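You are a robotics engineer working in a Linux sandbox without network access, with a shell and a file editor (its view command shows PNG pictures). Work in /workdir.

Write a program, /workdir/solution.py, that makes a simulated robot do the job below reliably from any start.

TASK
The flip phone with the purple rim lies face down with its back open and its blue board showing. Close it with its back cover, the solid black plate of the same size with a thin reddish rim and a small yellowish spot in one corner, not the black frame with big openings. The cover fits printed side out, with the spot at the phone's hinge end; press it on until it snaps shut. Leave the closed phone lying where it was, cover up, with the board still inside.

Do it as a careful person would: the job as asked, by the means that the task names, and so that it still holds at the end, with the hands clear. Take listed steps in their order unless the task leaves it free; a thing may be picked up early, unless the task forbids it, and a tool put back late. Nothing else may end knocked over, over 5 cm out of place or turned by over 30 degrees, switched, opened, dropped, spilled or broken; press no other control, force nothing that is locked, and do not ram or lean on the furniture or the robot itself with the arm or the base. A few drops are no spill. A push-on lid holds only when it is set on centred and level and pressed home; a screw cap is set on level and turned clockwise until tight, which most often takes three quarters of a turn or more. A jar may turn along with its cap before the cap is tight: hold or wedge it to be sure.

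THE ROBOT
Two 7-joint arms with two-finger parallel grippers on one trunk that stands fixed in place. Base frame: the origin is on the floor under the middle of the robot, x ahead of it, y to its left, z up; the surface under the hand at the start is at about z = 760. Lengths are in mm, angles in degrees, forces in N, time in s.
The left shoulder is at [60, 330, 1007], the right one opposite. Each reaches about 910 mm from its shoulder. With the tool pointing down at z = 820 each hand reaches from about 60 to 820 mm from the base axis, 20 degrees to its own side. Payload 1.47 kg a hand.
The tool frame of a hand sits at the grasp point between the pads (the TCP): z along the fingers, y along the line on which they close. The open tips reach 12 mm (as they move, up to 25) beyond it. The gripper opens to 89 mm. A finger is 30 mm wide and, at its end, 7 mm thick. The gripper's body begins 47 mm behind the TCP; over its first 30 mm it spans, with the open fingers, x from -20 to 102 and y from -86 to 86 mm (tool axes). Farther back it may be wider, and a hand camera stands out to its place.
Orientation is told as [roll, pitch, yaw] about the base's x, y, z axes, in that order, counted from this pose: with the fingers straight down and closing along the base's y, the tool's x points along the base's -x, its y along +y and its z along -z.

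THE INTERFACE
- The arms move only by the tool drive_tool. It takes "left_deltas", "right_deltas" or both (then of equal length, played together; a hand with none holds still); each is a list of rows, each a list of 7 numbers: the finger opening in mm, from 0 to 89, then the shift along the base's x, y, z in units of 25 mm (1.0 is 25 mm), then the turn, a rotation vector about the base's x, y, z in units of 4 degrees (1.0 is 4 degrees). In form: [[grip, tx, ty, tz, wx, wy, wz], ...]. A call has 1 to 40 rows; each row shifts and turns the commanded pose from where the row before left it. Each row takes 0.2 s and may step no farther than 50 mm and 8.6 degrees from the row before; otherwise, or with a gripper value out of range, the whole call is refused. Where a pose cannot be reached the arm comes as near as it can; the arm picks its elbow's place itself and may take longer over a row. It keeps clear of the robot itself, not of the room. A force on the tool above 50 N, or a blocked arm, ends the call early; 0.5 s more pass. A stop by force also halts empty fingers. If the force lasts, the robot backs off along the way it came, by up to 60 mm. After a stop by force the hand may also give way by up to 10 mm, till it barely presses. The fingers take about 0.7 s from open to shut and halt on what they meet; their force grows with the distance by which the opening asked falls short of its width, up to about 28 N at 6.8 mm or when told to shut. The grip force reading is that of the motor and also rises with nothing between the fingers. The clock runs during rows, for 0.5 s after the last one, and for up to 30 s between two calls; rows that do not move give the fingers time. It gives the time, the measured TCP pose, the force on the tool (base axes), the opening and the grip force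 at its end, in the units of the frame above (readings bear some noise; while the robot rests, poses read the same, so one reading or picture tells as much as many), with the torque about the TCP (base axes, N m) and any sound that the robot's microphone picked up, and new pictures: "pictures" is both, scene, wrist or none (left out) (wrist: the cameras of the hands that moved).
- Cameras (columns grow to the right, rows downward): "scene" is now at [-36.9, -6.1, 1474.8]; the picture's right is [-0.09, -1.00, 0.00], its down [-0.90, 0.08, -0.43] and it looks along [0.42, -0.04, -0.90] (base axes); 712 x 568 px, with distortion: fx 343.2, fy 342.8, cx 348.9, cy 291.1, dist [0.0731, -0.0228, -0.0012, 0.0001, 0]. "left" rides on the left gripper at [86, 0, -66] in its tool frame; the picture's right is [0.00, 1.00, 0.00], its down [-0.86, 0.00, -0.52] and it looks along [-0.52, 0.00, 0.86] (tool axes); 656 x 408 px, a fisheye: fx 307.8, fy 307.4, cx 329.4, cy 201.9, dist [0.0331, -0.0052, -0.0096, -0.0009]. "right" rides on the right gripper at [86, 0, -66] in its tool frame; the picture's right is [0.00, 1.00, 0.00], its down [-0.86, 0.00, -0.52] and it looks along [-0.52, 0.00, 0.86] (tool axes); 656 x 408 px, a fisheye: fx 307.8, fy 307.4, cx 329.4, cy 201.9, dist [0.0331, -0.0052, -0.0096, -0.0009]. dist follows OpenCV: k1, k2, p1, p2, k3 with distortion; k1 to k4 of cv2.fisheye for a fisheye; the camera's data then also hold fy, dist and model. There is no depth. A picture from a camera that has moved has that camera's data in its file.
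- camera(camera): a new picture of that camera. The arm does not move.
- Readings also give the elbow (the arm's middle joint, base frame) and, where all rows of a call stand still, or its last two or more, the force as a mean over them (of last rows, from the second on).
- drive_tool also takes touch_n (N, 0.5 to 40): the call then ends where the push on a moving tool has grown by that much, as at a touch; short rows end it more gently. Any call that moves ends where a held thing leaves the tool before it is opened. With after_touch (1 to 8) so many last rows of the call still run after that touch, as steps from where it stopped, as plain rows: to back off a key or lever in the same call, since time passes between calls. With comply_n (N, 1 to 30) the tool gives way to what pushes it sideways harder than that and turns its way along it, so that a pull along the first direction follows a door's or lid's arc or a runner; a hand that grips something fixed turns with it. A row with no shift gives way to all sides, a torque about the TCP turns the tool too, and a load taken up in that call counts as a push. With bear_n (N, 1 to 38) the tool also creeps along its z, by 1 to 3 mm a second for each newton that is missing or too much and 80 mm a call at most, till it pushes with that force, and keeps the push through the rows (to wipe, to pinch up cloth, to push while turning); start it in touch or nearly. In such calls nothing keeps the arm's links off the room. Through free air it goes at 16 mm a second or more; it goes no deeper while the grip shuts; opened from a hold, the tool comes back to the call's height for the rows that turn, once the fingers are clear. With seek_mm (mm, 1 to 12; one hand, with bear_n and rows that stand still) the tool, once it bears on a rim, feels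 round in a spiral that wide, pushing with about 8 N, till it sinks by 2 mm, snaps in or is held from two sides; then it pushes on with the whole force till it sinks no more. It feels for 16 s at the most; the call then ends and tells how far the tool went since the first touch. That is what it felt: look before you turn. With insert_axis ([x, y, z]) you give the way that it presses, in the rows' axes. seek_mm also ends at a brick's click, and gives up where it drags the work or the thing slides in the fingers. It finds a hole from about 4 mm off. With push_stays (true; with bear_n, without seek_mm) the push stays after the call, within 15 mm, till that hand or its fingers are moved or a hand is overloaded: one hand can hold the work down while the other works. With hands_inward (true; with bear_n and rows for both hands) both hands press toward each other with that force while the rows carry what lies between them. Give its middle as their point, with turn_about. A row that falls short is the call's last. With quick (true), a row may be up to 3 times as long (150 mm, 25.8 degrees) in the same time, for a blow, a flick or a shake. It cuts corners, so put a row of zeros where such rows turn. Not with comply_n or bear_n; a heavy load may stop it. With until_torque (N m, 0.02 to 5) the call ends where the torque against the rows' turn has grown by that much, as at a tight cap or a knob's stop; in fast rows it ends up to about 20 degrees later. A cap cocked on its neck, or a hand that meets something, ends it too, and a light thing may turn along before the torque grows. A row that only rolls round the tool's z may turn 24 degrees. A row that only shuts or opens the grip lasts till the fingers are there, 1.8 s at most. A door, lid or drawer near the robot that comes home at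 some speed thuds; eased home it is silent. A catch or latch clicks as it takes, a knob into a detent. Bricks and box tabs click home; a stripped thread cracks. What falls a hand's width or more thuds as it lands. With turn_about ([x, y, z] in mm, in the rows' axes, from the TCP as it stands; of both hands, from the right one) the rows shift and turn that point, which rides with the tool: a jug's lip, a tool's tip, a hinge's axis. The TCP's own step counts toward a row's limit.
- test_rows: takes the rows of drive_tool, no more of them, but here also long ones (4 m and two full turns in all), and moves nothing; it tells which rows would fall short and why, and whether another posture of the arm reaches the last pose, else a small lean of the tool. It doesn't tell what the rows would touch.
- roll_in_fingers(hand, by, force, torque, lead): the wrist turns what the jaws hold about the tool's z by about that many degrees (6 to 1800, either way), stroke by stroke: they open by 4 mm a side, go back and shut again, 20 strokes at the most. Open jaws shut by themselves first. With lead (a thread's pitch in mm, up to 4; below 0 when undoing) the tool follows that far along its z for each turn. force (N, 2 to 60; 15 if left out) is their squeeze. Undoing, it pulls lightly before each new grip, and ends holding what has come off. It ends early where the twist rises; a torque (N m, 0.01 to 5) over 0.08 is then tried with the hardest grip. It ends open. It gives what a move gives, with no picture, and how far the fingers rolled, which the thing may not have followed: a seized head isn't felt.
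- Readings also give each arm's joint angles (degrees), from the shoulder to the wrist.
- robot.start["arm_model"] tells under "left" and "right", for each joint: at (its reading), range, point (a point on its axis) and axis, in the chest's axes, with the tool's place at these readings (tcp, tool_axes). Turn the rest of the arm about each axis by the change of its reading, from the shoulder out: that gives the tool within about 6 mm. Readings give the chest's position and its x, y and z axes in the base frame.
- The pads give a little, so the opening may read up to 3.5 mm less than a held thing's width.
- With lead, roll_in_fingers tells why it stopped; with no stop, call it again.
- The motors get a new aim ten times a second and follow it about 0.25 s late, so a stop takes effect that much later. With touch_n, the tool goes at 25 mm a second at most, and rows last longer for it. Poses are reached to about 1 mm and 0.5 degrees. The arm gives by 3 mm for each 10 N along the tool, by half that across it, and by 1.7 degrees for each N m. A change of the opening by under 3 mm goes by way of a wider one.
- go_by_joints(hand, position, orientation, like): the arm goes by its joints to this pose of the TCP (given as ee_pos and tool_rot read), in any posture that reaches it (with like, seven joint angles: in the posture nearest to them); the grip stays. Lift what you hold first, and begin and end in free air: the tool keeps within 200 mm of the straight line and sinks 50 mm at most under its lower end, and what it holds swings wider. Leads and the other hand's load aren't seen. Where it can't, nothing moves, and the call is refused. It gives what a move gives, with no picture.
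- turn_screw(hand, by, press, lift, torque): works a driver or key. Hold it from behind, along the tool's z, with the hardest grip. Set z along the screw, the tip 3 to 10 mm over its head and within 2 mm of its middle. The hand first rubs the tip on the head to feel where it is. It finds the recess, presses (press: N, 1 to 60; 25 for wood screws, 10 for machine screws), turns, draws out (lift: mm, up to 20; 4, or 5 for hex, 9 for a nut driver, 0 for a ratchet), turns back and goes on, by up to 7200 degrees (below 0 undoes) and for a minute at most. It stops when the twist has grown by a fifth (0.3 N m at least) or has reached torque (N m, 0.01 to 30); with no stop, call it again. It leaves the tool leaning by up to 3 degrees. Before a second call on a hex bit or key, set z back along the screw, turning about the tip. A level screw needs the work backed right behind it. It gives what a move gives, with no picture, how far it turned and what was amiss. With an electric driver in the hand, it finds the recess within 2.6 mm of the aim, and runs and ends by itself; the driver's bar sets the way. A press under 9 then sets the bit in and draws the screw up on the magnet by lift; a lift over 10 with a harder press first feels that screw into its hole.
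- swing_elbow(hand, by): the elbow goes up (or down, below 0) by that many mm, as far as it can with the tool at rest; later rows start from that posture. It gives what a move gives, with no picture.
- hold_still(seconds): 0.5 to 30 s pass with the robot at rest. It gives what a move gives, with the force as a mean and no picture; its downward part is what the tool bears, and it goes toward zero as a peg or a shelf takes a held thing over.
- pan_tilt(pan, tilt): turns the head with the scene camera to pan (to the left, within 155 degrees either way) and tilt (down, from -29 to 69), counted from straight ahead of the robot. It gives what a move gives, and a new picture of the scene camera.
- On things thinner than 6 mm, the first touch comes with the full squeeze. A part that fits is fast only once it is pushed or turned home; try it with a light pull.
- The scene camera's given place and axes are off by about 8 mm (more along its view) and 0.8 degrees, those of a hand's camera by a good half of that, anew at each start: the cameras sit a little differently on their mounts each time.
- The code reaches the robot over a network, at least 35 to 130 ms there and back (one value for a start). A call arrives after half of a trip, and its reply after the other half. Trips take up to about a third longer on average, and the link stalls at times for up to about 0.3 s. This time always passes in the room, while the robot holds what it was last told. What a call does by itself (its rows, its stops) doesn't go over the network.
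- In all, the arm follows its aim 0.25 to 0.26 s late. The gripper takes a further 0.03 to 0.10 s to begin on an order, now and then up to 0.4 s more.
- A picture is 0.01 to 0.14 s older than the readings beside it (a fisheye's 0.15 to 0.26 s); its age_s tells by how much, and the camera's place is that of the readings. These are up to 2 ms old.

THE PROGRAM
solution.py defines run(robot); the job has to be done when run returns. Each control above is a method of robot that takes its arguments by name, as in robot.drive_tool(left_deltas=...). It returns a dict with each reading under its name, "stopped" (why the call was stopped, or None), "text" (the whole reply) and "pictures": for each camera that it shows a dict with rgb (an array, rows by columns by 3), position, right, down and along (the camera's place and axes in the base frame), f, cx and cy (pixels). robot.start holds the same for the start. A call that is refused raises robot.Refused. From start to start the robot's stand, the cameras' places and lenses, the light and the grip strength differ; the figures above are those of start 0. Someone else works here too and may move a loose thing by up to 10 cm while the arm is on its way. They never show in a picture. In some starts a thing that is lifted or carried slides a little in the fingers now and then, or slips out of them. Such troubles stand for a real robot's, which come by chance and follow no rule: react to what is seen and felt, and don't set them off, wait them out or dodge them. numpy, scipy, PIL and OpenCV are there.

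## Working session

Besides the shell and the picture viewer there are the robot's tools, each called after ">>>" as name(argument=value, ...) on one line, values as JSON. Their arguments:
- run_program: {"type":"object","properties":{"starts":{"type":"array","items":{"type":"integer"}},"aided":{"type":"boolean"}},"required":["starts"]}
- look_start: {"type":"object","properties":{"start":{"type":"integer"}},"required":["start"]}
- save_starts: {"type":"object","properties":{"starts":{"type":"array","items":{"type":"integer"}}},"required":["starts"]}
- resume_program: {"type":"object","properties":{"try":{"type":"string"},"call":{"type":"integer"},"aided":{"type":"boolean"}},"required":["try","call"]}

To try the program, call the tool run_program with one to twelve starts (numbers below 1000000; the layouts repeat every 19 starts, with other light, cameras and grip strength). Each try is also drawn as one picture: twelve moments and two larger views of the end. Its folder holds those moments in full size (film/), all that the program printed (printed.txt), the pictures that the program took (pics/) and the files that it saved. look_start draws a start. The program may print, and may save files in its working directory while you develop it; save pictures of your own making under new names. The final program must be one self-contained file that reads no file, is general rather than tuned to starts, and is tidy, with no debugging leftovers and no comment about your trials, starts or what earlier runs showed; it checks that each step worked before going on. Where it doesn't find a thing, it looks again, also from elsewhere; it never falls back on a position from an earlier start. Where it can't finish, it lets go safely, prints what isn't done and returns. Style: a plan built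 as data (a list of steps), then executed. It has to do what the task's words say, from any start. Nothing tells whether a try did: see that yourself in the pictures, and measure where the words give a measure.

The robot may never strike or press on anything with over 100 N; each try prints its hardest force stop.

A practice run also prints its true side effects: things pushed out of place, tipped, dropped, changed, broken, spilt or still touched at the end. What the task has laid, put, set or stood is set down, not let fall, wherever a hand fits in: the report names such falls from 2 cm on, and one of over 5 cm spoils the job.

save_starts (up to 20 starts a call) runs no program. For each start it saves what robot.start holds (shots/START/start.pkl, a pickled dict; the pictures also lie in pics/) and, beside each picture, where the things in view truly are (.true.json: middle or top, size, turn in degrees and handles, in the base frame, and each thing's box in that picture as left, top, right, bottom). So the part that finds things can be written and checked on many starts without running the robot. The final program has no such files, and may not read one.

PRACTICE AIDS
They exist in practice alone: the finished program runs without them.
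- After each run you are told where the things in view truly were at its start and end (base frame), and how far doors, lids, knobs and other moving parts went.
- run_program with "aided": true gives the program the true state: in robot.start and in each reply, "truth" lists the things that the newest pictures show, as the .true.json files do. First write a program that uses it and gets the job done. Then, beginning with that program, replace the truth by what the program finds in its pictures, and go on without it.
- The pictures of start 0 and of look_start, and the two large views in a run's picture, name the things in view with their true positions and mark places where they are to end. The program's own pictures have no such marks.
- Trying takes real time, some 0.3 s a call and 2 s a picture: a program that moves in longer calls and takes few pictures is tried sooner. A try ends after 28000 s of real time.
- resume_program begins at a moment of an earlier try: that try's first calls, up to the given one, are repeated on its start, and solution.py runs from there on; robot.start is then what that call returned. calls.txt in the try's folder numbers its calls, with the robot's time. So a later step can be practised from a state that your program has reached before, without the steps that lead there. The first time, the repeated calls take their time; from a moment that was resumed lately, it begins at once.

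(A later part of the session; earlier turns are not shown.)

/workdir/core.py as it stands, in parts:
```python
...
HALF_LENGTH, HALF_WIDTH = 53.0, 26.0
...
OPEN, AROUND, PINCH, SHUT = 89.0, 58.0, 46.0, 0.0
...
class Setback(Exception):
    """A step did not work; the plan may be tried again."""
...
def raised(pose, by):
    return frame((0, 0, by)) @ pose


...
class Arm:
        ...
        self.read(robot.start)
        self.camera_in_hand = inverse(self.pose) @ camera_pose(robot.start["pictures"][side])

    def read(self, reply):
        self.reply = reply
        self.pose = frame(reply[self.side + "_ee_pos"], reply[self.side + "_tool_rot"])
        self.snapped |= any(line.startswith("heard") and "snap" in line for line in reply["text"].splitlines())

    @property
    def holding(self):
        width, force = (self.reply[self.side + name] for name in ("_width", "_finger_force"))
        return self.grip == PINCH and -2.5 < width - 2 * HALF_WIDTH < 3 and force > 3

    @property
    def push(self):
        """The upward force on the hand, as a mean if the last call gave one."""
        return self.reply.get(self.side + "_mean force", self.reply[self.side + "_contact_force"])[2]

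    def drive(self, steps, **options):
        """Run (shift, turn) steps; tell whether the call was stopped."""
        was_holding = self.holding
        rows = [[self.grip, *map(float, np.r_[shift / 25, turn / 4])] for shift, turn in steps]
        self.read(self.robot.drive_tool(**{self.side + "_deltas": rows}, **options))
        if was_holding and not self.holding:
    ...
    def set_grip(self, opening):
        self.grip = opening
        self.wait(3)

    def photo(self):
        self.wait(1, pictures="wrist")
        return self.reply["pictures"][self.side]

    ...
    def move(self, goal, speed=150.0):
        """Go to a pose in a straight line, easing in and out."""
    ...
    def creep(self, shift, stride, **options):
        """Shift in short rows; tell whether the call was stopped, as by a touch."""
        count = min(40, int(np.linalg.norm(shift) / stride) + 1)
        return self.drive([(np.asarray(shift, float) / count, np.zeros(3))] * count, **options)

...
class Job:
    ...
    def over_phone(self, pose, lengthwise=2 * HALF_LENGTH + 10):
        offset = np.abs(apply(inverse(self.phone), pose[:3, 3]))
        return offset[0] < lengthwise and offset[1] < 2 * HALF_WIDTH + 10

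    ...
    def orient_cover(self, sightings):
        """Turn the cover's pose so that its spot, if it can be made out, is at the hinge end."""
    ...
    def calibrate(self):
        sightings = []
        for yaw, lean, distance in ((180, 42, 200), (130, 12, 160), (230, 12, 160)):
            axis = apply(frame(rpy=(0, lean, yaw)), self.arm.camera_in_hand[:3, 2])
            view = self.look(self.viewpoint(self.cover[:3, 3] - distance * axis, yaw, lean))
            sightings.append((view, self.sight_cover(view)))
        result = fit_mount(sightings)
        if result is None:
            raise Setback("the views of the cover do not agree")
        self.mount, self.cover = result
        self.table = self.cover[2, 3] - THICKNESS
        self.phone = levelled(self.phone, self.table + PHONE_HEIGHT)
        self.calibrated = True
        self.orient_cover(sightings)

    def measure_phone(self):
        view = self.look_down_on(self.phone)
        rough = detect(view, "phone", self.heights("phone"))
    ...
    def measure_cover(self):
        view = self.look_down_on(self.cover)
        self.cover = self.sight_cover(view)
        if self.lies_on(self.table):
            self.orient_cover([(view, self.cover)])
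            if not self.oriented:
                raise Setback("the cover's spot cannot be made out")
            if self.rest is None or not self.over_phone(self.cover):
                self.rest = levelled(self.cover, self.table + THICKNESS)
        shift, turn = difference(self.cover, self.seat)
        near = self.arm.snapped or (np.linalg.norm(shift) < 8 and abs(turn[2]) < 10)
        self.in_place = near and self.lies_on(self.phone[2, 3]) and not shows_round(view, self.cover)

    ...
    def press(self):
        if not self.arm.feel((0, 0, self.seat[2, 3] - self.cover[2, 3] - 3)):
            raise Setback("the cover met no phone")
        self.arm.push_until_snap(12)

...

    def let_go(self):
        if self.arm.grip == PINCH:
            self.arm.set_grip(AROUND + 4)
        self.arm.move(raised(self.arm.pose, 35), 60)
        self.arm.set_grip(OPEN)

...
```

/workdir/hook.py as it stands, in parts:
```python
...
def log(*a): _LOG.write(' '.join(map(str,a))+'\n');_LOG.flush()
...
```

```bash
cd /workdir && python - <<'E'
s=open('core.py').read()
s=s.replace('''    @property
    def holding(self):
        width, force = (self.reply[self.side + name] for name in ("_width", "_finger_force"))
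        return self.grip == PINCH and -2.5 < width - 2 * HALF_WIDTH < 3 and force > 3
''','''    @property
    def squeezing(self):
        return self.grip == PINCH and self.reply[self.side + "_finger_force"] > 3

    @property
    def holding(self):
        return self.squeezing and -2.5 < self.reply[self.side + "_width"] - 2 * HALF_WIDTH < 3
''')
s=s.replace('''    def let_go(self):
        if self.arm.grip == PINCH:
''','''    def let_go(self):
        """Empty fingers rise before they open, so that they drag nothing along."""
        if self.arm.squeezing:
''')
open('core.py','w').write(s)
E
cat > dragtest.py <<'E'
QUIET=True
_S=['old','new','old','new']
def _drop(job):
    if not _S: return Job.press(job)
    v=_S.pop(0);a=job.arm
    a.set_grip(AROUND);a.move(raised(a.pose,6),20);a.set_grip(PINCH)
    a.creep((0,0,-12),0.5,touch_n=1.5);a.creep((0,0,-0.5),0.5);a.photo()
    log('=== before',v,a.push,_T['phone back cover']['centre'])
    if v=='old': a.set_grip(AROUND+4)
    job.let_go();a.photo()
    log('=== after ',v,_T['phone back cover']['centre'])
    job.thumbed=True
    raise Setback('dropped on purpose')
_drop.__name__='press'
PLAN=[(n,{Job.press:_drop}.get(a,a),c) for n,a,c in PLAN]
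E
cat core.py hook.py dragtest.py > solution.py
```

```text
(no output)
```

>>> run_program(starts=[3,2], aided=true)

```text
start 3: the program ran to its end; ended at 243 s after 135 calls; force stops 0; side effects: none; picture: runs/026_start3/film.png
truly, at the start (base frame, mm): flip phone middle [430.0, 100.0, 773.0], turned 90.0 degrees; alcohol spray trigger middle [590.0, 370.0, 940.0], turned to -0.0 degrees (shut 0.0, open 20.0); phone main board middle [430.0, 100.0, 774.0], turned 90.0 degrees; flip phone lid middle [430.0, 100.0, 763.0], turned to -0.0 degrees (shut 0.0, open 160.0); parts tray middle [585.0, 200.0, 768.0], turned 90.0 degrees; phone back cover middle [430.0, -80.0, 761.0], turned 90.0 degrees; dead battery tin middle [585.0, 318.0, 777.0], turned 90.0 degrees; alcohol spray middle [590.0, 400.0, 872.0], turned 90.0 degrees; inverter carton middle [680.0, -329.0, 796.0], turned 105.0 degrees; plastic jar middle [728.0, 12.0, 801.0], turned 86.0 degrees; folded bubble wrap middle [756.0, 214.0, 768.0], turned 73.0 degrees; screen guard pack middle [721.0, -272.0, 763.0], turned 100.0 degrees; glue tube middle [775.0, 123.0, 782.0], turned 58.0 degrees; navy round cell middle [757.0, -177.0, 769.0], turned 92.0 degrees; radio board middle [758.0, 99.0, 761.0], turned 98.0 degrees; loudspeaker middle [751.0, -54.0, 773.0], turned 90.0 degrees
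truly, at the end (base frame, mm): flip phone middle [430.0, 99.0, 773.0], turned 89.0 degrees; phone back cover middle [430.0, 99.0, 780.0], turned 90.0 degrees; phone main board middle [430.0, 99.0, 774.0], turned 89.0 degrees; flip phone lid middle [430.0, 99.0, 763.0], turned to -0.0 degrees (shut 0.0, open 160.0); parts tray middle [585.0, 200.0, 768.0], turned 90.0 degrees; alcohol spray trigger middle [590.0, 370.0, 940.0], turned to -0.0 degrees (shut 0.0, open 20.0); dead battery tin middle [585.0, 318.0, 777.0], turned 90.0 degrees; plastic jar middle [728.0, 12.0, 801.0], turned 86.0 degrees; alcohol spray middle [590.0, 400.0, 872.0], turned 90.0 degrees; radio board middle [758.0, 99.0, 761.0], turned 98.0 degrees; glue tube middle [775.0, 123.0, 782.0], turned 58.0 degrees; folded bubble wrap middle [756.0, 214.0, 768.0], turned 73.0 degrees; loudspeaker middle [751.0, -54.0, 773.0], turned 90.0 degrees; bright round cell middle [809.0, 164.0, 785.0], turned 70.0 degrees; card reader case lid middle [808.0, 175.0, 775.0], turned 117.0 degrees; card reader middle [808.0, 175.0, 765.0], turned 117.0 degrees
truly, parts that move: alcohol spray trigger turns from 0 (shut) to 20 (open) degrees: -0 at the start, -0 to -0 on the way, -0 at the end; flip phone lid turns from 0 (shut) to 160 (open) degrees: -0 at the start, -0 to -0 on the way, -0 at the end; battery spring pins slides from 0 (shut) to 3 (open) mm: -0 at the start, -0 to -0 on the way, -0 at the end; display spring pins slides from 0 (shut) to 1 (open) mm: -0 at the start, -0 to -0 on the way, -0 at the end
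The phone is shut.

start 2: the program ran to its end; ended at 357 s after 201 calls; force stops 0; side effects: none; picture: runs/026_start2/film.png
truly, at the start (base frame, mm): flip phone middle [380.0, 100.0, 773.0], turned 90.0 degrees; alcohol spray trigger middle [540.0, 370.0, 940.0], turned to -0.0 degrees (shut 0.0, open 20.0); parts tray middle [535.0, 200.0, 768.0], turned 90.0 degrees; dead battery tin middle [535.0, 318.0, 777.0], turned 90.0 degrees; phone main board middle [380.0, 100.0, 774.0], turned 90.0 degrees; battery spring pins middle [370.0, 92.0, 775.0], slid to -0.0 (shut 0.0, open 3.0); alcohol spray middle [540.0, 400.0, 872.0], turned 90.0 degrees; flip phone lid middle [380.0, 100.0, 763.0], turned to -0.0 degrees (shut 0.0, open 160.0); folded bubble wrap middle [706.0, 214.0, 768.0], turned 73.0 degrees; plastic jar middle [678.0, 12.0, 801.0], turned 86.0 degrees; glue tube middle [725.0, 123.0, 782.0], turned 58.0 degrees; display spring pins middle [338.0, 100.0, 771.0], slid to -0.0 (shut 0.0, open 1.0); radio board middle [708.0, 99.0, 761.0], turned 98.0 degrees; bright round cell middle [759.0, 164.0, 785.0], turned 70.0 degrees; phone back cover middle [380.0, -80.0, 761.0], turned 90.0 degrees; card reader case lid middle [758.0, 175.0, 775.0], turned 117.0 degrees
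truly, at the end (base frame, mm): flip phone middle [381.0, 99.0, 773.0], turned 89.0 degrees; phone back cover middle [381.0, 99.0, 780.0], turned 89.0 degrees; battery spring pins middle [372.0, 91.0, 775.0], slid to -0.0 (shut 0.0, open 3.0); phone main board middle [382.0, 99.0, 774.0], turned 89.0 degrees; display spring pins middle [339.0, 100.0, 771.0], slid to -0.0 (shut 0.0, open 1.0); flip phone lid middle [381.0, 99.0, 763.0], turned to -0.0 degrees (shut 0.0, open 160.0); parts tray middle [535.0, 200.0, 768.0], turned 90.0 degrees; alcohol spray trigger middle [540.0, 370.0, 940.0], turned to -0.0 degrees (shut 0.0, open 20.0); dead battery tin middle [535.0, 318.0, 777.0], turned 90.0 degrees; alcohol spray middle [540.0, 400.0, 872.0], turned 90.0 degrees; plastic jar middle [678.0, 12.0, 801.0], turned 86.0 degrees; radio board middle [708.0, 99.0, 761.0], turned 98.0 degrees; glue tube middle [725.0, 123.0, 782.0], turned 58.0 degrees; folded bubble wrap middle [706.0, 214.0, 768.0], turned 73.0 degrees; loudspeaker middle [701.0, -54.0, 773.0], turned 90.0 degrees; bright round cell middle [759.0, 164.0, 785.0], turned 70.0 degrees
truly, parts that move: alcohol spray trigger turns from 0 (shut) to 20 (open) degrees: -0 at the start, -0 to -0 on the way, -0 at the end; battery spring pins slides from 0 (shut) to 3 (open) mm: -0 at the start, -0 to -0 on the way, -0 at the end; flip phone lid turns from 0 (shut) to 160 (open) degrees: -0 at the start, -0 to 0.2 on the way, -0 at the end; display spring pins slides from 0 (shut) to 1 (open) mm: -0 at the start, -0.4 to -0 on the way, -0 at the end
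The phone is shut.
```

```bash
cd /workdir && cp core.py solution.py; for s in 3 2; do grep -E "===|PRINT|heard" runs/026_start$s/log.txt | grep -v purpose | sed -E 's/stopped in row.*\[/[/' | cut -c1-130; echo; done
```

```text
=== before old 0.73 [430.0, 100.0, 781.0]
=== after  old [430.0, 101.0, 781.0]
=== before new 1.03 [430.0, 100.0, 781.0]
=== after  new [430.0, 100.0, 781.0]
      ! (430.7 99.1 809.3 h-179.90 t24.5) [-0.7, 0.3, 0.5]
=== before old -0.04 [430.0, 99.0, 780.0]
=== after  old [430.0, 99.0, 780.0]
PRINT The phone is shut.

=== before old 1.88 [381.0, 101.0, 781.0]
=== after  old [380.0, 101.0, 781.0]
=== before new 0.38 [381.0, 100.0, 781.0]
=== after  new [381.0, 100.0, 781.0]
=== before old 0.62 [381.0, 100.0, 781.0]
=== after  old [381.0, 99.0, 781.0]
=== before new 1.97 [380.0, 100.0, 781.0]
=== after  new [380.0, 100.0, 781.0]
      ! (382.1 99.8 805.0 h-179.20 t25.0) [-0.2, -0.2, -0.3]
PRINT The phone is shut.
```

```bash
cd /workdir && python - <<'E'
s=open('core.py').read()
s=s.replace('''        self.orient_cover(sightings)

''','''        self.orient_cover(sightings)
        self.rest = self.cover

''')
s=s.replace('''            if self.rest is None or not self.over_phone(self.cover):''','''            if not self.over_phone(self.cover):''')
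open('core.py','w').write(s)
E
diff core_v4.py core.py; cp core.py core_v5.py; cp core.py solution.py; python -c "import ast;ast.parse(open('solution.py').read())"
```

```text
345a346,349
>     def squeezing(self):
>         return self.grip == PINCH and self.reply[self.side + "_finger_force"] > 3
> 
>     @property
347,348c351
<         width, force = (self.reply[self.side + name] for name in ("_width", "_finger_force"))
<         return self.grip == PINCH and -2.5 < width - 2 * HALF_WIDTH < 3 and force > 3
---
>         return self.squeezing and -2.5 < self.reply[self.side + "_width"] - 2 * HALF_WIDTH < 3
576a580
>         self.rest = self.cover
593c597
<             if self.rest is None or not self.over_phone(self.cover):
---
>             if not self.over_phone(self.cover):
703c707,708
<         if self.arm.grip == PINCH:
---
>         """Empty fingers rise before they open, so that they drag nothing along."""
>         if self.arm.squeezing:
```

>>> run_program(starts=[1048,2049,3050,4051,5052,6053,7054,8055,9056,10057,11058,12059])

```text
start 1048: the program ran to its end; ended at 90 s after 55 calls; force stops 0; side effects: none; picture: runs/027_start1048/film.png
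truly, at the start (base frame, mm): flip phone middle [430.0, 100.0, 773.0], turned 90.0 degrees; alcohol spray trigger middle [590.0, 370.0, 940.0], turned to -0.0 degrees (shut 0.0, open 20.0); phone back cover middle [430.0, -80.0, 761.0], turned 90.0 degrees; phone main board middle [430.0, 100.0, 774.0], turned 90.0 degrees; flip phone lid middle [430.0, 100.0, 763.0], turned to -0.0 degrees (shut 0.0, open 160.0); parts tray middle [585.0, 200.0, 768.0], turned 90.0 degrees; alcohol spray middle [590.0, 400.0, 872.0], turned 90.0 degrees; dead battery tin middle [585.0, 318.0, 777.0], turned 90.0 degrees; inverter carton middle [680.0, -329.0, 796.0], turned 105.0 degrees; plastic jar middle [728.0, 12.0, 801.0], turned 86.0 degrees; screen guard pack middle [721.0, -272.0, 763.0], turned 100.0 degrees; navy round cell middle [757.0, -177.0, 769.0], turned 92.0 degrees; loudspeaker middle [751.0, -54.0, 773.0], turned 90.0 degrees
truly, at the end (base frame, mm): flip phone middle [430.0, 99.0, 773.0], turned 90.0 degrees; phone back cover middle [430.0, 99.0, 780.0], turned 90.0 degrees; phone main board middle [430.0, 99.0, 774.0], turned 90.0 degrees; flip phone lid middle [430.0, 99.0, 763.0], turned to -0.0 degrees (shut 0.0, open 160.0); parts tray middle [585.0, 200.0, 768.0], turned 90.0 degrees; alcohol spray trigger middle [590.0, 370.0, 940.0], turned to -0.0 degrees (shut 0.0, open 20.0); dead battery tin middle [585.0, 318.0, 777.0], turned 90.0 degrees; plastic jar middle [728.0, 12.0, 801.0], turned 86.0 degrees; alcohol spray middle [590.0, 400.0, 872.0], turned 90.0 degrees; radio board middle [758.0, 99.0, 761.0], turned 98.0 degrees; glue tube middle [775.0, 123.0, 782.0], turned 58.0 degrees; folded bubble wrap middle [756.0, 214.0, 768.0],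 turned 73.0 degrees; loudspeaker middle [751.0, -54.0, 773.0], turned 90.0 degrees; bright round cell middle [809.0, 164.0, 785.0], turned 70.0 degrees; card reader case lid middle [808.0, 175.0, 775.0], turned 117.0 degrees; card reader middle [808.0, 175.0, 765.0], turned 117.0 degrees
truly, parts that move: alcohol spray trigger turns from 0 (shut) to 20 (open) degrees: -0 at the start, -0 to -0 on the way, -0 at the end; flip phone lid turns from 0 (shut) to 160 (open) degrees: -0 at the start, -0 to 0.1 on the way, -0 at the end; battery spring pins slides from 0 (shut) to 3 (open) mm: -0 at the start, -0 to -0 on the way, -0 at the end; display spring pins slides from 0 (shut) to 1 (open) mm: -0 at the start, -0 to -0 on the way, -0 at the end
The phone is shut.

start 2049: the program ran to its end; ended at 86 s after 48 calls; force stops 0; side effects: none; picture: runs/027_start2049/film.png
truly, at the start (base frame, mm): flip phone middle [380.0, 100.0, 773.0], turned 90.0 degrees; alcohol spray trigger middle [540.0, 370.0, 940.0], turned to -0.0 degrees (shut 0.0, open 20.0); inverter carton middle [630.0, -329.0, 796.0], turned 105.0 degrees; screen guard pack middle [671.0, -272.0, 763.0], turned 100.0 degrees; navy round cell middle [707.0, -177.0, 769.0], turned 92.0 degrees; tissue wisp middle [732.0, -153.0, 771.0]; tissue shred middle [744.0, -207.0, 771.0]; keypad phone middle [752.0, -201.0, 765.0], turned -6.0 degrees; small display frame middle [719.0, -110.0, 761.0], turned 102.0 degrees; parts tray middle [535.0, 200.0, 768.0], turned 90.0 degrees; earphone cable offcut middle [746.0, -283.0, 764.0]; alcohol spray middle [540.0, 400.0, 872.0], turned 90.0 degrees; wide cable plug middle [751.0, -294.0, 764.0], turned 78.0 degrees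; loudspeaker middle [701.0, -54.0, 773.0], turned 90.0 degrees; phone main board middle [380.0, 100.0, 774.0], turned 90.0 degrees; battery spring pins middle [370.0, 92.0, 775.0], slid to -0.0 (shut 0.0, open 3.0)
truly, at the end (base frame, mm): flip phone middle [381.0, 100.0, 773.0], turned 90.0 degrees; phone back cover middle [381.0, 100.0, 780.0], turned 90.0 degrees; phone main board middle [380.0, 100.0, 774.0], turned 90.0 degrees; flip phone lid middle [381.0, 100.0, 763.0], turned to -0.0 degrees (shut 0.0, open 160.0); parts tray middle [535.0, 200.0, 768.0], turned 90.0 degrees; alcohol spray trigger middle [540.0, 370.0, 940.0], turned to -0.0 degrees (shut 0.0, open 20.0); dead battery tin middle [535.0, 318.0, 777.0], turned 90.0 degrees; alcohol spray middle [540.0, 400.0, 872.0], turned 90.0 degrees; plastic jar middle [678.0, 12.0, 801.0], turned 86.0 degrees; radio board middle [708.0, 99.0, 761.0], turned 98.0 degrees; glue tube middle [725.0, 123.0, 782.0], turned 58.0 degrees; folded bubble wrap middle [706.0, 214.0, 768.0], turned 73.0 degrees; loudspeaker middle [701.0, -54.0, 773.0], turned 90.0 degrees; bright round cell middle [759.0, 164.0, 785.0], turned 70.0 degrees; card reader case lid middle [758.0, 175.0, 775.0], turned 117.0 degrees; card reader middle [758.0, 175.0, 765.0], turned 117.0 degrees
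truly, parts that move: alcohol spray trigger turns from 0 (shut) to 20 (open) degrees: -0 at the start, -0 to -0 on the way, -0 at the end; battery spring pins slides from 0 (shut) to 3 (open) mm: -0 at the start, -0 to -0 on the way, -0 at the end; fine tweezers leg turns from 0 (shut) to 3 (open) degrees: -0 at the start, -0 to -0 on the way, -0 at the end; display spring pins slides from 0 (shut) to 1 (open) mm: -0 at the start, -0 to -0 on the way, -0 at the end; flip phone lid turns from 0 (shut) to 160 (open) degrees: -0 at the start, -0 to 0.5 on the way, -0 at the end
The phone is shut.

start 3050: the program ran to its end; ended at 88 s after 50 calls; force stops 0; side effects: none; picture: runs/027_start3050/film.png
truly, at the start (base frame, mm): flip phone middle [380.0, 50.0, 773.0], turned 90.0 degrees; alcohol spray trigger middle [540.0, 320.0, 940.0], turned to -0.0 degrees (shut 0.0, open 20.0); parts tray middle [535.0, 150.0, 768.0], turned 90.0 degrees; dead battery tin middle [535.0, 268.0, 777.0], turned 90.0 degrees; alcohol spray middle [540.0, 350.0, 872.0], turned 90.0 degrees; phone main board middle [380.0, 50.0, 774.0], turned 90.0 degrees; battery spring pins middle [370.0, 42.0, 775.0], slid to -0.0 (shut 0.0, open 3.0); flip phone lid middle [380.0, 50.0, 763.0], turned to -0.0 degrees (shut 0.0, open 160.0); display spring pins middle [338.0, 50.0, 771.0], slid to -0.0 (shut 0.0, open 1.0); folded bubble wrap middle [706.0, 164.0, 768.0], turned 73.0 degrees; glue tube middle [725.0, 73.0, 782.0], turned 58.0 degrees; plastic jar middle [678.0, -38.0, 801.0], turned 86.0 degrees; radio board middle [708.0, 49.0, 761.0], turned 98.0 degrees; bright round cell middle [759.0, 114.0, 785.0], turned 70.0 degrees; phone back cover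 middle [380.0, -130.0, 761.0], turned 90.0 degrees; card reader case lid middle [758.0, 125.0, 775.0], turned 117.0 degrees
truly, at the end (base frame, mm): flip phone middle [381.0, 49.0, 773.0], turned 90.0 degrees; phone back cover middle [381.0, 49.0, 780.0], turned 90.0 degrees; battery spring pins middle [370.0, 41.0, 775.0], slid to -0.0 (shut 0.0, open 3.0); phone main board middle [380.0, 49.0, 774.0], turned 90.0 degrees; display spring pins middle [339.0, 49.0, 771.0], slid to -0.0 (shut 0.0, open 1.0); flip phone lid middle [381.0, 49.0, 763.0], turned to -0.0 degrees (shut 0.0, open 160.0); parts tray middle [535.0, 150.0, 768.0], turned 90.0 degrees; alcohol spray trigger middle [540.0, 320.0, 940.0], turned to -0.0 degrees (shut 0.0, open 20.0); dead battery tin middle [535.0, 268.0, 777.0], turned 90.0 degrees; alcohol spray middle [540.0, 350.0, 872.0], turned 90.0 degrees; plastic jar middle [678.0, -38.0, 801.0], turned 86.0 degrees; radio board middle [708.0, 49.0, 761.0], turned 98.0 degrees; glue tube middle [725.0, 73.0, 782.0], turned 58.0 degrees; folded bubble wrap middle [706.0, 164.0, 768.0], turned 73.0 degrees; loudspeaker middle [701.0, -104.0, 773.0], turned 90.0 degrees; bright round cell middle [759.0, 114.0, 785.0], turned 70.0 degrees
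truly, parts that move: alcohol spray trigger turns from 0 (shut) to 20 (open) degrees: -0 at the start, -0 to -0 on the way, -0 at the end; battery spring pins slides from 0 (shut) to 3 (open) mm: -0 at the start, -0 to -0 on the way, -0 at the end; flip phone lid turns from 0 (shut) to 160 (open) degrees: -0 at the start, -0 to 0.4 on the way, -0 at the end; display spring pins slides from 0 (shut) to 1 (open) mm: -0 at the start, -0 to -0 on the way, -0 at the end
The phone is shut.

start 4051: the program ran to its end; ended at 86 s after 48 calls; force stops 0; side effects: none; picture: runs/027_start4051/film.png
truly, at the start (base frame, mm): flip phone middle [380.0, 50.0, 773.0], turned 90.0 degrees; alcohol spray trigger middle [540.0, 320.0, 940.0], turned to -0.0 degrees (shut 0.0, open 20.0); phone back cover middle [380.0, -130.0, 761.0], turned 90.0 degrees; inverter carton middle [630.0, -379.0, 796.0], turned 105.0 degrees; alcohol spray middle [540.0, 350.0, 872.0], turned 90.0 degrees; parts tray middle [535.0, 150.0, 768.0], turned 90.0 degrees; phone main board middle [380.0, 50.0, 774.0], turned 90.0 degrees; battery spring pins middle [370.0, 42.0, 775.0], slid to -0.0 (shut 0.0, open 3.0); dead battery tin middle [535.0, 268.0, 777.0], turned 90.0 degrees; flip phone lid middle [380.0, 50.0, 763.0], turned to -0.0 degrees (shut 0.0, open 160.0); screen guard pack middle [671.0, -322.0, 763.0], turned 100.0 degrees; display spring pins middle [338.0, 50.0, 771.0], slid to -0.0 (shut 0.0, open 1.0); navy round cell middle [707.0, -227.0, 769.0], turned 92.0 degrees; plastic jar middle [678.0, -38.0, 801.0], turned 86.0 degrees; loudspeaker middle [701.0, -104.0, 773.0], turned 90.0 degrees; tissue wisp middle [732.0, -203.0, 771.0]
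truly, at the end (base frame, mm): flip phone middle [380.0, 49.0, 773.0], turned 90.0 degrees; phone back cover middle [380.0, 49.0, 780.0], turned 90.0 degrees; phone main board middle [380.0, 49.0, 774.0], turned 90.0 degrees; flip phone lid middle [380.0, 49.0, 763.0], turned to -0.0 degrees (shut 0.0, open 160.0); parts tray middle [535.0, 150.0, 768.0], turned 90.0 degrees; alcohol spray trigger middle [540.0, 320.0, 940.0], turned to -0.0 degrees (shut 0.0, open 20.0); dead battery tin middle [535.0, 268.0, 777.0], turned 90.0 degrees; alcohol spray middle [540.0, 350.0, 872.0], turned 90.0 degrees; plastic jar middle [678.0, -38.0, 801.0], turned 86.0 degrees; radio board middle [708.0, 49.0, 761.0], turned 98.0 degrees; glue tube middle [725.0, 73.0, 782.0], turned 58.0 degrees; folded bubble wrap middle [706.0, 164.0, 768.0], turned 73.0 degrees; loudspeaker middle [701.0, -104.0, 773.0], turned 90.0 degrees; bright round cell middle [759.0, 114.0, 785.0], turned 70.0 degrees; card reader case lid middle [758.0, 125.0, 775.0], turned 117.0 degrees; card reader middle [758.0, 125.0, 765.0], turned 117.0 degrees
truly, parts that move: alcohol spray trigger turns from 0 (shut) to 20 (open) degrees: -0 at the start, -0 to -0 on the way, -0 at the end; battery spring pins slides from 0 (shut) to 3 (open) mm: -0 at the start, -0 to -0 on the way, -0 at the end; flip phone lid turns from 0 (shut) to 160 (open) degrees: -0 at the start, -0 to 0.5 on the way, -0 at the end; display spring pins slides from 0 (shut) to 1 (open) mm: -0 at the start, -0 to -0 on the way, -0 at the end
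The phone is shut.

start 5052: the program ran to its end; ended at 85 s after 50 calls; force stops 0; side effects: none; picture: runs/027_start5052/film.png
truly, at the start (base frame, mm): flip phone middle [380.0, 100.0, 773.0], turned 90.0 degrees; alcohol spray trigger middle [540.0, 370.0, 940.0], turned to -0.0 degrees (shut 0.0, open 20.0); phone main board middle [380.0, 100.0, 774.0], turned 90.0 degrees; flip phone lid middle [380.0, 100.0, 763.0], turned to -0.0 degrees (shut 0.0, open 160.0); parts tray middle [535.0, 200.0, 768.0], turned 90.0 degrees; phone back cover middle [380.0, -80.0, 761.0], turned 90.0 degrees; dead battery tin middle [535.0, 318.0, 777.0], turned 90.0 degrees; alcohol spray middle [540.0, 400.0, 872.0], turned 90.0 degrees; inverter carton middle [630.0, -329.0, 796.0], turned 105.0 degrees; plastic jar middle [678.0, 12.0, 801.0], turned 86.0 degrees; screen guard pack middle [671.0, -272.0, 763.0], turned 100.0 degrees; glue tube middle [725.0, 123.0, 782.0], turned 58.0 degrees; folded bubble wrap middle [706.0, 214.0, 768.0], turned 73.0 degrees; navy round cell middle [707.0, -177.0, 769.0], turned 92.0 degrees; radio board middle [708.0, 99.0, 761.0], turned 98.0 degrees; loudspeaker middle [701.0, -54.0, 773.0], turned 90.0 degrees
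truly, at the end (base frame, mm): flip phone middle [380.0, 101.0, 773.0], turned 90.0 degrees; phone back cover middle [380.0, 101.0, 780.0], turned 90.0 degrees; phone main board middle [380.0, 101.0, 774.0], turned 90.0 degrees; flip phone lid middle [380.0, 101.0, 763.0], turned to -0.0 degrees (shut 0.0, open 160.0); parts tray middle [535.0, 200.0, 768.0], turned 90.0 degrees; alcohol spray trigger middle [540.0, 370.0, 940.0], turned to -0.0 degrees (shut 0.0, open 20.0); dead battery tin middle [535.0, 318.0, 777.0], turned 90.0 degrees; alcohol spray middle [540.0, 400.0, 872.0], turned 90.0 degrees; plastic jar middle [678.0, 12.0, 801.0], turned 86.0 degrees; radio board middle [708.0, 99.0, 761.0], turned 98.0 degrees; glue tube middle [725.0, 123.0, 782.0], turned 58.0 degrees; folded bubble wrap middle [706.0, 214.0, 768.0], turned 73.0 degrees; loudspeaker middle [701.0, -54.0, 773.0], turned 90.0 degrees; bright round cell middle [759.0, 164.0, 785.0], turned 70.0 degrees; card reader case lid middle [758.0, 175.0, 775.0], turned 117.0 degrees; card reader middle [758.0, 175.0, 765.0], turned 117.0 degrees
truly, parts that move: alcohol spray trigger turns from 0 (shut) to 20 (open) degrees: -0 at the start, -0 to -0 on the way, -0 at the end; flip phone lid turns from 0 (shut) to 160 (open) degrees: -0 at the start, -0 to 0.4 on the way, -0 at the end; battery spring pins slides from 0 (shut) to 3 (open) mm: -0 at the start, -0 to -0 on the way, -0 at the end; display spring pins slides from 0 (shut) to 1 (open) mm: -0 at the start, -0 to -0 on the way, -0 at the end
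The phone is shut.

start 6053: the program ran to its end; ended at 86 s after 50 calls; force stops 0; side effects: none; picture: runs/027_start6053/film.png
truly, at the start (base frame, mm): flip phone middle [380.0, 100.0, 773.0], turned 90.0 degrees; alcohol spray trigger middle [540.0, 370.0, 940.0], turned to -0.0 degrees (shut 0.0, open 20.0); parts tray middle [535.0, 200.0, 768.0], turned 90.0 degrees; dead battery tin middle [535.0, 318.0, 777.0], turned 90.0 degrees; alcohol spray middle [540.0, 400.0, 872.0], turned 90.0 degrees; phone main board middle [380.0, 100.0, 774.0], turned 90.0 degrees; battery spring pins middle [370.0, 92.0, 775.0], slid to -0.0 (shut 0.0, open 3.0); flip phone lid middle [380.0, 100.0, 763.0], turned to -0.0 degrees (shut 0.0, open 160.0); phone back cover middle [380.0, -80.0, 761.0], turned 90.0 degrees; display spring pins middle [338.0, 100.0, 771.0], slid to -0.0 (shut 0.0, open 1.0); folded bubble wrap middle [706.0, 214.0, 768.0], turned 73.0 degrees; glue tube middle [725.0, 123.0, 782.0], turned 58.0 degrees; plastic jar middle [678.0, 12.0, 801.0], turned 86.0 degrees; radio board middle [708.0, 99.0, 761.0], turned 98.0 degrees; bright round cell middle [759.0, 164.0, 785.0], turned 70.0 degrees; card reader case lid middle [758.0, 175.0, 775.0], turned 117.0 degrees
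truly, at the end (base frame, mm): flip phone middle [380.0, 100.0, 773.0], turned 90.0 degrees; phone back cover middle [380.0, 100.0, 780.0], turned 90.0 degrees; battery spring pins middle [370.0, 92.0, 775.0], slid to -0.0 (shut 0.0, open 3.0); phone main board middle [380.0, 100.0, 774.0], turned 90.0 degrees; display spring pins middle [338.0, 100.0, 771.0], slid to -0.0 (shut 0.0, open 1.0); flip phone lid middle [380.0, 100.0, 763.0], turned to -0.0 degrees (shut 0.0, open 160.0); parts tray middle [535.0, 200.0, 768.0], turned 90.0 degrees; alcohol spray trigger middle [540.0, 370.0, 940.0], turned to -0.0 degrees (shut 0.0, open 20.0); dead battery tin middle [535.0, 318.0, 777.0], turned 90.0 degrees; alcohol spray middle [540.0, 400.0, 872.0], turned 90.0 degrees; plastic jar middle [678.0, 12.0, 801.0], turned 86.0 degrees; radio board middle [708.0, 99.0, 761.0], turned 98.0 degrees; glue tube middle [725.0, 123.0, 782.0], turned 58.0 degrees; folded bubble wrap middle [706.0, 214.0, 768.0], turned 73.0 degrees; loudspeaker middle [701.0, -54.0, 773.0], turned 90.0 degrees; bright round cell middle [759.0, 164.0, 785.0], turned 70.0 degrees
truly, parts that move: alcohol spray trigger turns from 0 (shut) to 20 (open) degrees: -0 at the start, -0 to -0 on the way, -0 at the end; battery spring pins slides from 0 (shut) to 3 (open) mm: -0 at the start, -0 to -0 on the way, -0 at the end; flip phone lid turns from 0 (shut) to 160 (open) degrees: -0 at the start, -0 to 0.1 on the way, -0 at the end; display spring pins slides from 0 (shut) to 1 (open) mm: -0 at the start, -0 to -0 on the way, -0 at the end
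The phone is shut.

start 7054: the program ran to its end; ended at 88 s after 51 calls; force stops 0; side effects: none; picture: runs/027_start7054/film.png
truly, at the start (base frame, mm): flip phone middle [380.0, 100.0, 773.0], turned 90.0 degrees; inverter carton middle [630.0, -329.0, 796.0], turned 105.0 degrees; alcohol spray trigger middle [540.0, 370.0, 940.0], turned to -0.0 degrees (shut 0.0, open 20.0); screen guard pack middle [671.0, -272.0, 763.0], turned 100.0 degrees; phone main board middle [380.0, 100.0, 774.0], turned 90.0 degrees; battery spring pins middle [370.0, 92.0, 775.0], slid to -0.0 (shut 0.0, open 3.0); flip phone lid middle [380.0, 100.0, 763.0], turned to -0.0 degrees (shut 0.0, open 160.0); parts tray middle [535.0, 200.0, 768.0], turned 90.0 degrees; navy round cell middle [707.0, -177.0, 769.0], turned 92.0 degrees; earphone cable offcut middle [746.0, -283.0, 764.0]; wide cable plug middle [751.0, -294.0, 764.0], turned 78.0 degrees; tissue shred middle [744.0, -207.0, 771.0]; keypad phone middle [752.0, -201.0, 765.0], turned -6.0 degrees; tissue wisp middle [732.0, -153.0, 771.0]; dead battery tin middle [535.0, 318.0, 777.0], turned 90.0 degrees; wall charger middle [620.0, -536.0, 853.0], turned 0.0 degrees
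truly, at the end (base frame, mm): flip phone middle [379.0, 100.0, 773.0], turned 90.0 degrees; phone back cover middle [379.0, 100.0, 780.0], turned 90.0 degrees; phone main board middle [379.0, 100.0, 774.0], turned 90.0 degrees; flip phone lid middle [379.0, 100.0, 763.0], turned to -0.0 degrees (shut 0.0, open 160.0); parts tray middle [535.0, 200.0, 768.0], turned 90.0 degrees; alcohol spray trigger middle [540.0, 370.0, 940.0], turned to -0.0 degrees (shut 0.0, open 20.0); dead battery tin middle [535.0, 318.0, 777.0], turned 90.0 degrees; alcohol spray middle [540.0, 400.0, 872.0], turned 90.0 degrees; plastic jar middle [678.0, 12.0, 801.0], turned 86.0 degrees; radio board middle [708.0, 99.0, 761.0], turned 98.0 degrees; glue tube middle [725.0, 123.0, 782.0], turned 58.0 degrees; folded bubble wrap middle [706.0, 214.0, 768.0], turned 73.0 degrees; loudspeaker middle [701.0, -54.0, 773.0], turned 90.0 degrees; bright round cell middle [759.0, 164.0, 785.0], turned 70.0 degrees; card reader case lid middle [758.0, 175.0, 775.0], turned 117.0 degrees; card reader middle [758.0, 175.0, 765.0], turned 117.0 degrees
truly, parts that move: alcohol spray trigger turns from 0 (shut) to 20 (open) degrees: -0 at the start, -0 to -0 on the way, -0 at the end; battery spring pins slides from 0 (shut) to 3 (open) mm: -0 at the start, -0 to -0 on the way, -0 at the end; flip phone lid turns from 0 (shut) to 160 (open) degrees: -0 at the start, -0 to 0.1 on the way, -0 at the end; fine tweezers leg turns from 0 (shut) to 3 (open) degrees: -0 at the start, -0 to -0 on the way, -0 at the end; display spring pins slides from 0 (shut) to 1 (open) mm: -0 at the start, -0 to -0 on the way, -0 at the end
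The phone is shut.

start 8055: the program ran to its end; ended at 126 s after 76 calls; force stops 0; side effects: none; picture: runs/027_start8055/film.png
truly, at the start (base frame, mm): flip phone middle [380.0, 100.0, 773.0], turned 90.0 degrees; alcohol spray trigger middle [540.0, 370.0, 940.0], turned to -0.0 degrees (shut 0.0, open 20.0); phone back cover middle [380.0, -80.0, 761.0], turned 90.0 degrees; inverter carton middle [630.0, -329.0, 796.0], turned 105.0 degrees; phone main board middle [380.0, 100.0, 774.0], turned 90.0 degrees; flip phone lid middle [380.0, 100.0, 763.0], turned to -0.0 degrees (shut 0.0, open 160.0); parts tray middle [535.0, 200.0, 768.0], turned 90.0 degrees; screen guard pack middle [671.0, -272.0, 763.0], turned 100.0 degrees; alcohol spray middle [540.0, 400.0, 872.0], turned 90.0 degrees; dead battery tin middle [535.0, 318.0, 777.0], turned 90.0 degrees; navy round cell middle [707.0, -177.0, 769.0], turned 92.0 degrees; tissue wisp middle [732.0, -153.0, 771.0]; plastic jar middle [678.0, 12.0, 801.0], turned 86.0 degrees; tissue shred middle [744.0, -207.0, 771.0]; small display frame middle [719.0, -110.0, 761.0], turned 102.0 degrees; loudspeaker middle [701.0, -54.0, 773.0], turned 90.0 degrees
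truly, at the end (base frame, mm): flip phone middle [380.0, 100.0, 773.0], turned 90.0 degrees; phone back cover middle [380.0, 100.0, 780.0], turned 90.0 degrees; phone main board middle [380.0, 100.0, 774.0], turned 90.0 degrees; flip phone lid middle [380.0, 100.0, 763.0], turned to -0.0 degrees (shut 0.0, open 160.0); parts tray middle [535.0, 200.0, 768.0], turned 90.0 degrees; alcohol spray trigger middle [540.0, 370.0, 940.0], turned to -0.0 degrees (shut 0.0, open 20.0); dead battery tin middle [535.0, 318.0, 777.0], turned 90.0 degrees; alcohol spray middle [540.0, 400.0, 872.0], turned 90.0 degrees; plastic jar middle [678.0, 12.0, 801.0], turned 86.0 degrees; radio board middle [708.0, 99.0, 761.0], turned 98.0 degrees; glue tube middle [725.0, 123.0, 782.0], turned 58.0 degrees; folded bubble wrap middle [706.0, 214.0, 768.0], turned 73.0 degrees; loudspeaker middle [701.0, -54.0, 773.0], turned 90.0 degrees; bright round cell middle [759.0, 164.0, 785.0], turned 70.0 degrees; card reader case lid middle [758.0, 175.0, 775.0], turned 117.0 degrees; card reader middle [758.0, 175.0, 765.0], turned 117.0 degrees
truly, parts that move: alcohol spray trigger turns from 0 (shut) to 20 (open) degrees: -0 at the start, -0 to -0 on the way, -0 at the end; flip phone lid turns from 0 (shut) to 160 (open) degrees: -0 at the start, -0 to 0.4 on the way, -0 at the end; battery spring pins slides from 0 (shut) to 3 (open) mm: -0 at the start, -0 to -0 on the way, -0 at the end; display spring pins slides from 0 (shut) to 1 (open) mm: -0 at the start, -0 to -0 on the way, -0 at the end
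Could not carry the cover to the phone: the cover slipped out of the fingers.
The phone is shut.

start 9056: the program ran to its end; ended at 88 s after 53 calls; force stops 0; side effects: none; picture: runs/027_start9056/film.png
truly, at the start (base frame, mm): flip phone middle [430.0, 100.0, 773.0], turned 90.0 degrees; alcohol spray trigger middle [590.0, 370.0, 940.0], turned to -0.0 degrees (shut 0.0, open 20.0); phone main board middle [430.0, 100.0, 774.0], turned 90.0 degrees; flip phone lid middle [430.0, 100.0, 763.0], turned to -0.0 degrees (shut 0.0, open 160.0); phone back cover middle [430.0, -80.0, 761.0], turned 90.0 degrees; parts tray middle [585.0, 200.0, 768.0], turned 90.0 degrees; alcohol spray middle [590.0, 400.0, 872.0], turned 90.0 degrees; dead battery tin middle [585.0, 318.0, 777.0], turned 90.0 degrees; inverter carton middle [680.0, -329.0, 796.0], turned 105.0 degrees; plastic jar middle [728.0, 12.0, 801.0], turned 86.0 degrees; screen guard pack middle [721.0, -272.0, 763.0], turned 100.0 degrees; folded bubble wrap middle [756.0, 214.0, 768.0], turned 73.0 degrees; glue tube middle [775.0, 123.0, 782.0], turned 58.0 degrees; navy round cell middle [757.0, -177.0, 769.0], turned 92.0 degrees
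truly, at the end (base frame, mm): flip phone middle [430.0, 100.0, 773.0], turned 90.0 degrees; phone back cover middle [430.0, 100.0, 780.0], turned 90.0 degrees; phone main board middle [429.0, 100.0, 774.0], turned 90.0 degrees; flip phone lid middle [430.0, 100.0, 763.0], turned to -0.0 degrees (shut 0.0, open 160.0); parts tray middle [585.0, 200.0, 768.0], turned 90.0 degrees; alcohol spray trigger middle [590.0, 370.0, 940.0], turned to -0.0 degrees (shut 0.0, open 20.0); dead battery tin middle [585.0, 318.0, 777.0], turned 90.0 degrees; plastic jar middle [728.0, 12.0, 801.0], turned 86.0 degrees; alcohol spray middle [590.0, 400.0, 872.0], turned 90.0 degrees; radio board middle [758.0, 99.0, 761.0], turned 98.0 degrees; glue tube middle [775.0, 123.0, 782.0], turned 58.0 degrees; folded bubble wrap middle [756.0, 214.0, 768.0], turned 73.0 degrees; loudspeaker middle [751.0, -54.0, 773.0], turned 90.0 degrees; bright round cell middle [809.0, 164.0, 785.0], turned 70.0 degrees; card reader case lid middle [808.0, 175.0, 775.0], turned 117.0 degrees; card reader middle [808.0, 175.0, 765.0], turned 117.0 degrees
truly, parts that move: alcohol spray trigger turns from 0 (shut) to 20 (open) degrees: -0 at the start, -0 to -0 on the way, -0 at the end; flip phone lid turns from 0 (shut) to 160 (open) degrees: -0 at the start, -0 to 0.5 on the way, -0 at the end; battery spring pins slides from 0 (shut) to 3 (open) mm: -0 at the start, -0 to -0 on the way, -0 at the end; display spring pins slides from 0 (shut) to 1 (open) mm: -0 at the start, -0 to -0 on the way, -0 at the end
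The phone is shut.

start 10057: the program ran to its end; ended at 86 s after 51 calls; force stops 0; side effects: none; picture: runs/027_start10057/film.png
truly, at the start (base frame, mm): flip phone middle [430.0, 100.0, 773.0], turned 90.0 degrees; phone main board middle [430.0, 100.0, 774.0], turned 90.0 degrees; phone back cover middle [430.0, -80.0, 761.0], turned 90.0 degrees; flip phone lid middle [430.0, 100.0, 763.0], turned to -0.0 degrees (shut 0.0, open 160.0); alcohol spray trigger middle [590.0, 369.0, 940.0], turned to -0.0 degrees (shut 0.0, open 20.0); parts tray middle [585.0, 200.0, 768.0], turned 90.0 degrees; dead battery tin middle [585.0, 318.0, 777.0], turned 90.0 degrees; alcohol spray middle [590.0, 400.0, 872.0], turned 90.0 degrees; inverter carton middle [680.0, -329.0, 796.0], turned 105.0 degrees; plastic jar middle [728.0, 12.0, 801.0], turned 86.0 degrees; screen guard pack middle [721.0, -272.0, 763.0], turned 100.0 degrees; loudspeaker middle [751.0, -54.0, 773.0], turned 90.0 degrees; navy round cell middle [757.0, -177.0, 769.0], turned 92.0 degrees; folded bubble wrap middle [756.0, 214.0, 768.0], turned 73.0 degrees; glue tube middle [776.0, 123.0, 782.0], turned 58.0 degrees; small display frame middle [769.0, -110.0, 761.0], turned 102.0 degrees
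truly, at the end (base frame, mm): flip phone middle [429.0, 100.0, 773.0], turned 90.0 degrees; phone back cover middle [429.0, 100.0, 780.0], turned 90.0 degrees; phone main board middle [429.0, 100.0, 774.0], turned 90.0 degrees; flip phone lid middle [429.0, 100.0, 763.0], turned to -0.0 degrees (shut 0.0, open 160.0); parts tray middle [585.0, 200.0, 768.0], turned 90.0 degrees; alcohol spray trigger middle [590.0, 369.0, 940.0], turned to -0.0 degrees (shut 0.0, open 20.0); dead battery tin middle [585.0, 318.0, 777.0], turned 90.0 degrees; plastic jar middle [728.0, 12.0, 801.0], turned 86.0 degrees; alcohol spray middle [590.0, 400.0, 872.0], turned 90.0 degrees; radio board middle [758.0, 99.0, 761.0], turned 98.0 degrees; glue tube middle [776.0, 123.0, 782.0], turned 58.0 degrees; folded bubble wrap middle [756.0, 214.0, 768.0], turned 73.0 degrees; loudspeaker middle [751.0, -54.0, 773.0], turned 90.0 degrees; bright round cell middle [809.0, 164.0, 785.0], turned 70.0 degrees; card reader case lid middle [808.0, 175.0, 775.0], turned 117.0 degrees; card reader middle [808.0, 175.0, 765.0], turned 117.0 degrees
truly, parts that move: flip phone lid turns from 0 (shut) to 160 (open) degrees: -0 at the start, -0 to -0 on the way, -0 at the end; alcohol spray trigger turns from 0 (shut) to 20 (open) degrees: -0 at the start, -0 to -0 on the way, -0 at the end; battery spring pins slides from 0 (shut) to 3 (open) mm: -0 at the start, -0 to -0 on the way, -0 at the end; display spring pins slides from 0 (shut) to 1 (open) mm: -0 at the start, -0 to -0 on the way, -0 at the end
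The phone is shut.

start 11058: the program ran to its end; ended at 85 s after 50 calls; force stops 0; side effects: none; picture: runs/027_start11058/film.png
truly, at the start (base frame, mm): flip phone middle [430.0, 100.0, 773.0], turned 90.0 degrees; battery spring pins middle [420.0, 92.0, 775.0], slid to -0.0 (shut 0.0, open 3.0); phone main board middle [430.0, 100.0, 774.0], turned 90.0 degrees; display spring pins middle [388.0, 100.0, 771.0], slid to -0.0 (shut 0.0, open 1.0); flip phone lid middle [430.0, 100.0, 763.0], turned to -0.0 degrees (shut 0.0, open 160.0); alcohol spray trigger middle [590.0, 370.0, 940.0], turned to -0.0 degrees (shut 0.0, open 20.0); phone back cover middle [430.0, -80.0, 761.0], turned 90.0 degrees; inverter carton middle [680.0, -329.0, 796.0], turned 105.0 degrees; parts tray middle [585.0, 200.0, 768.0], turned 90.0 degrees; dead battery tin middle [585.0, 318.0, 777.0], turned 90.0 degrees; screen guard pack middle [721.0, -272.0, 763.0], turned 100.0 degrees; alcohol spray middle [590.0, 400.0, 872.0], turned 90.0 degrees; navy round cell middle [757.0, -177.0, 769.0], turned 92.0 degrees; tissue wisp middle [782.0, -153.0, 771.0]; tissue shred middle [794.0, -207.0, 771.0]; plastic jar middle [728.0, 12.0, 801.0], turned 86.0 degrees
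truly, at the end (base frame, mm): flip phone middle [431.0, 100.0, 773.0], turned 90.0 degrees; phone back cover middle [431.0, 100.0, 780.0], turned 90.0 degrees; phone main board middle [431.0, 100.0, 774.0], turned 90.0 degrees; flip phone lid middle [431.0, 100.0, 763.0], turned to -0.0 degrees (shut 0.0, open 160.0); parts tray middle [585.0, 200.0, 768.0], turned 90.0 degrees; alcohol spray trigger middle [590.0, 370.0, 940.0], turned to -0.0 degrees (shut 0.0, open 20.0); dead battery tin middle [585.0, 318.0, 777.0], turned 90.0 degrees; plastic jar middle [728.0, 12.0, 801.0], turned 86.0 degrees; alcohol spray middle [590.0, 400.0, 872.0], turned 90.0 degrees; radio board middle [758.0, 99.0, 761.0], turned 98.0 degrees; glue tube middle [775.0, 123.0, 782.0], turned 58.0 degrees; folded bubble wrap middle [756.0, 214.0, 768.0], turned 73.0 degrees; loudspeaker middle [751.0, -54.0, 773.0], turned 90.0 degrees; bright round cell middle [809.0, 164.0, 785.0], turned 70.0 degrees; card reader case lid middle [808.0, 175.0, 775.0], turned 117.0 degrees; card reader middle [808.0, 175.0, 765.0], turned 117.0 degrees
truly, parts that move: battery spring pins slides from 0 (shut) to 3 (open) mm: -0 at the start, -0 to -0 on the way, -0 at the end; display spring pins slides from 0 (shut) to 1 (open) mm: -0 at the start, -0 to -0 on the way, -0 at the end; flip phone lid turns from 0 (shut) to 160 (open) degrees: -0 at the start, -0 to 0.5 on the way, -0 at the end; alcohol spray trigger turns from 0 (shut) to 20 (open) degrees: -0 at the start, -0 to -0 on the way, -0 at the end
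The phone is shut.

start 12059: the program ran to its end; ended at 83 s after 49 calls; force stops 0; side effects: none; picture: runs/027_start12059/film.png
truly, at the start (base frame, mm): flip phone middle [380.0, 50.0, 773.0], turned 90.0 degrees; alcohol spray trigger middle [540.0, 320.0, 940.0], turned to -0.0 degrees (shut 0.0, open 20.0); phone main board middle [380.0, 50.0, 774.0], turned 90.0 degrees; parts tray middle [535.0, 150.0, 768.0], turned 90.0 degrees; flip phone lid middle [380.0, 50.0, 763.0], turned to -0.0 degrees (shut 0.0, open 160.0); dead battery tin middle [535.0, 268.0, 777.0], turned 90.0 degrees; alcohol spray middle [540.0, 350.0, 872.0], turned 90.0 degrees; phone back cover middle [380.0, -130.0, 761.0], turned 90.0 degrees; plastic jar middle [678.0, -38.0, 801.0], turned 86.0 degrees; folded bubble wrap middle [706.0, 164.0, 768.0], turned 73.0 degrees; glue tube middle [725.0, 73.0, 782.0], turned 58.0 degrees; radio board middle [708.0, 49.0, 761.0], turned 98.0 degrees; bright round cell middle [759.0, 114.0, 785.0], turned 70.0 degrees; card reader middle [758.0, 125.0, 765.0], turned 117.0 degrees; card reader case middle [758.0, 125.0, 767.0], turned 117.0 degrees; inverter carton middle [630.0, -379.0, 796.0], turned 105.0 degrees
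truly, at the end (base frame, mm): flip phone middle [379.0, 49.0, 773.0], turned 90.0 degrees; phone back cover middle [379.0, 49.0, 780.0], turned 90.0 degrees; phone main board middle [378.0, 49.0, 774.0], turned 90.0 degrees; flip phone lid middle [379.0, 49.0, 763.0], turned to -0.0 degrees (shut 0.0, open 160.0); parts tray middle [535.0, 150.0, 768.0], turned 90.0 degrees; alcohol spray trigger middle [540.0, 320.0, 940.0], turned to -0.0 degrees (shut 0.0, open 20.0); dead battery tin middle [535.0, 268.0, 777.0], turned 90.0 degrees; alcohol spray middle [540.0, 350.0, 872.0], turned 90.0 degrees; plastic jar middle [678.0, -38.0, 801.0], turned 86.0 degrees; radio board middle [708.0, 49.0, 761.0], turned 98.0 degrees; glue tube middle [725.0, 73.0, 782.0], turned 58.0 degrees; folded bubble wrap middle [706.0, 164.0, 768.0], turned 73.0 degrees; loudspeaker middle [701.0, -104.0, 773.0], turned 90.0 degrees; bright round cell middle [759.0, 114.0, 785.0], turned 70.0 degrees; card reader case lid middle [758.0, 125.0, 775.0], turned 117.0 degrees; card reader middle [758.0, 125.0, 765.0], turned 117.0 degrees
truly, parts that move: alcohol spray trigger turns from 0 (shut) to 20 (open) degrees: -0 at the start, -0 to -0 on the way, -0 at the end; flip phone lid turns from 0 (shut) to 160 (open) degrees: -0 at the start, -0 to 0.1 on the way, -0 at the end; battery spring pins slides from 0 (shut) to 3 (open) mm: -0 at the start, -0 to -0 on the way, -0 at the end; display spring pins slides from 0 (shut) to 1 (open) mm: -0 at the start, -0 to -0 on the way, -0 at the end
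The phone is shut.
```

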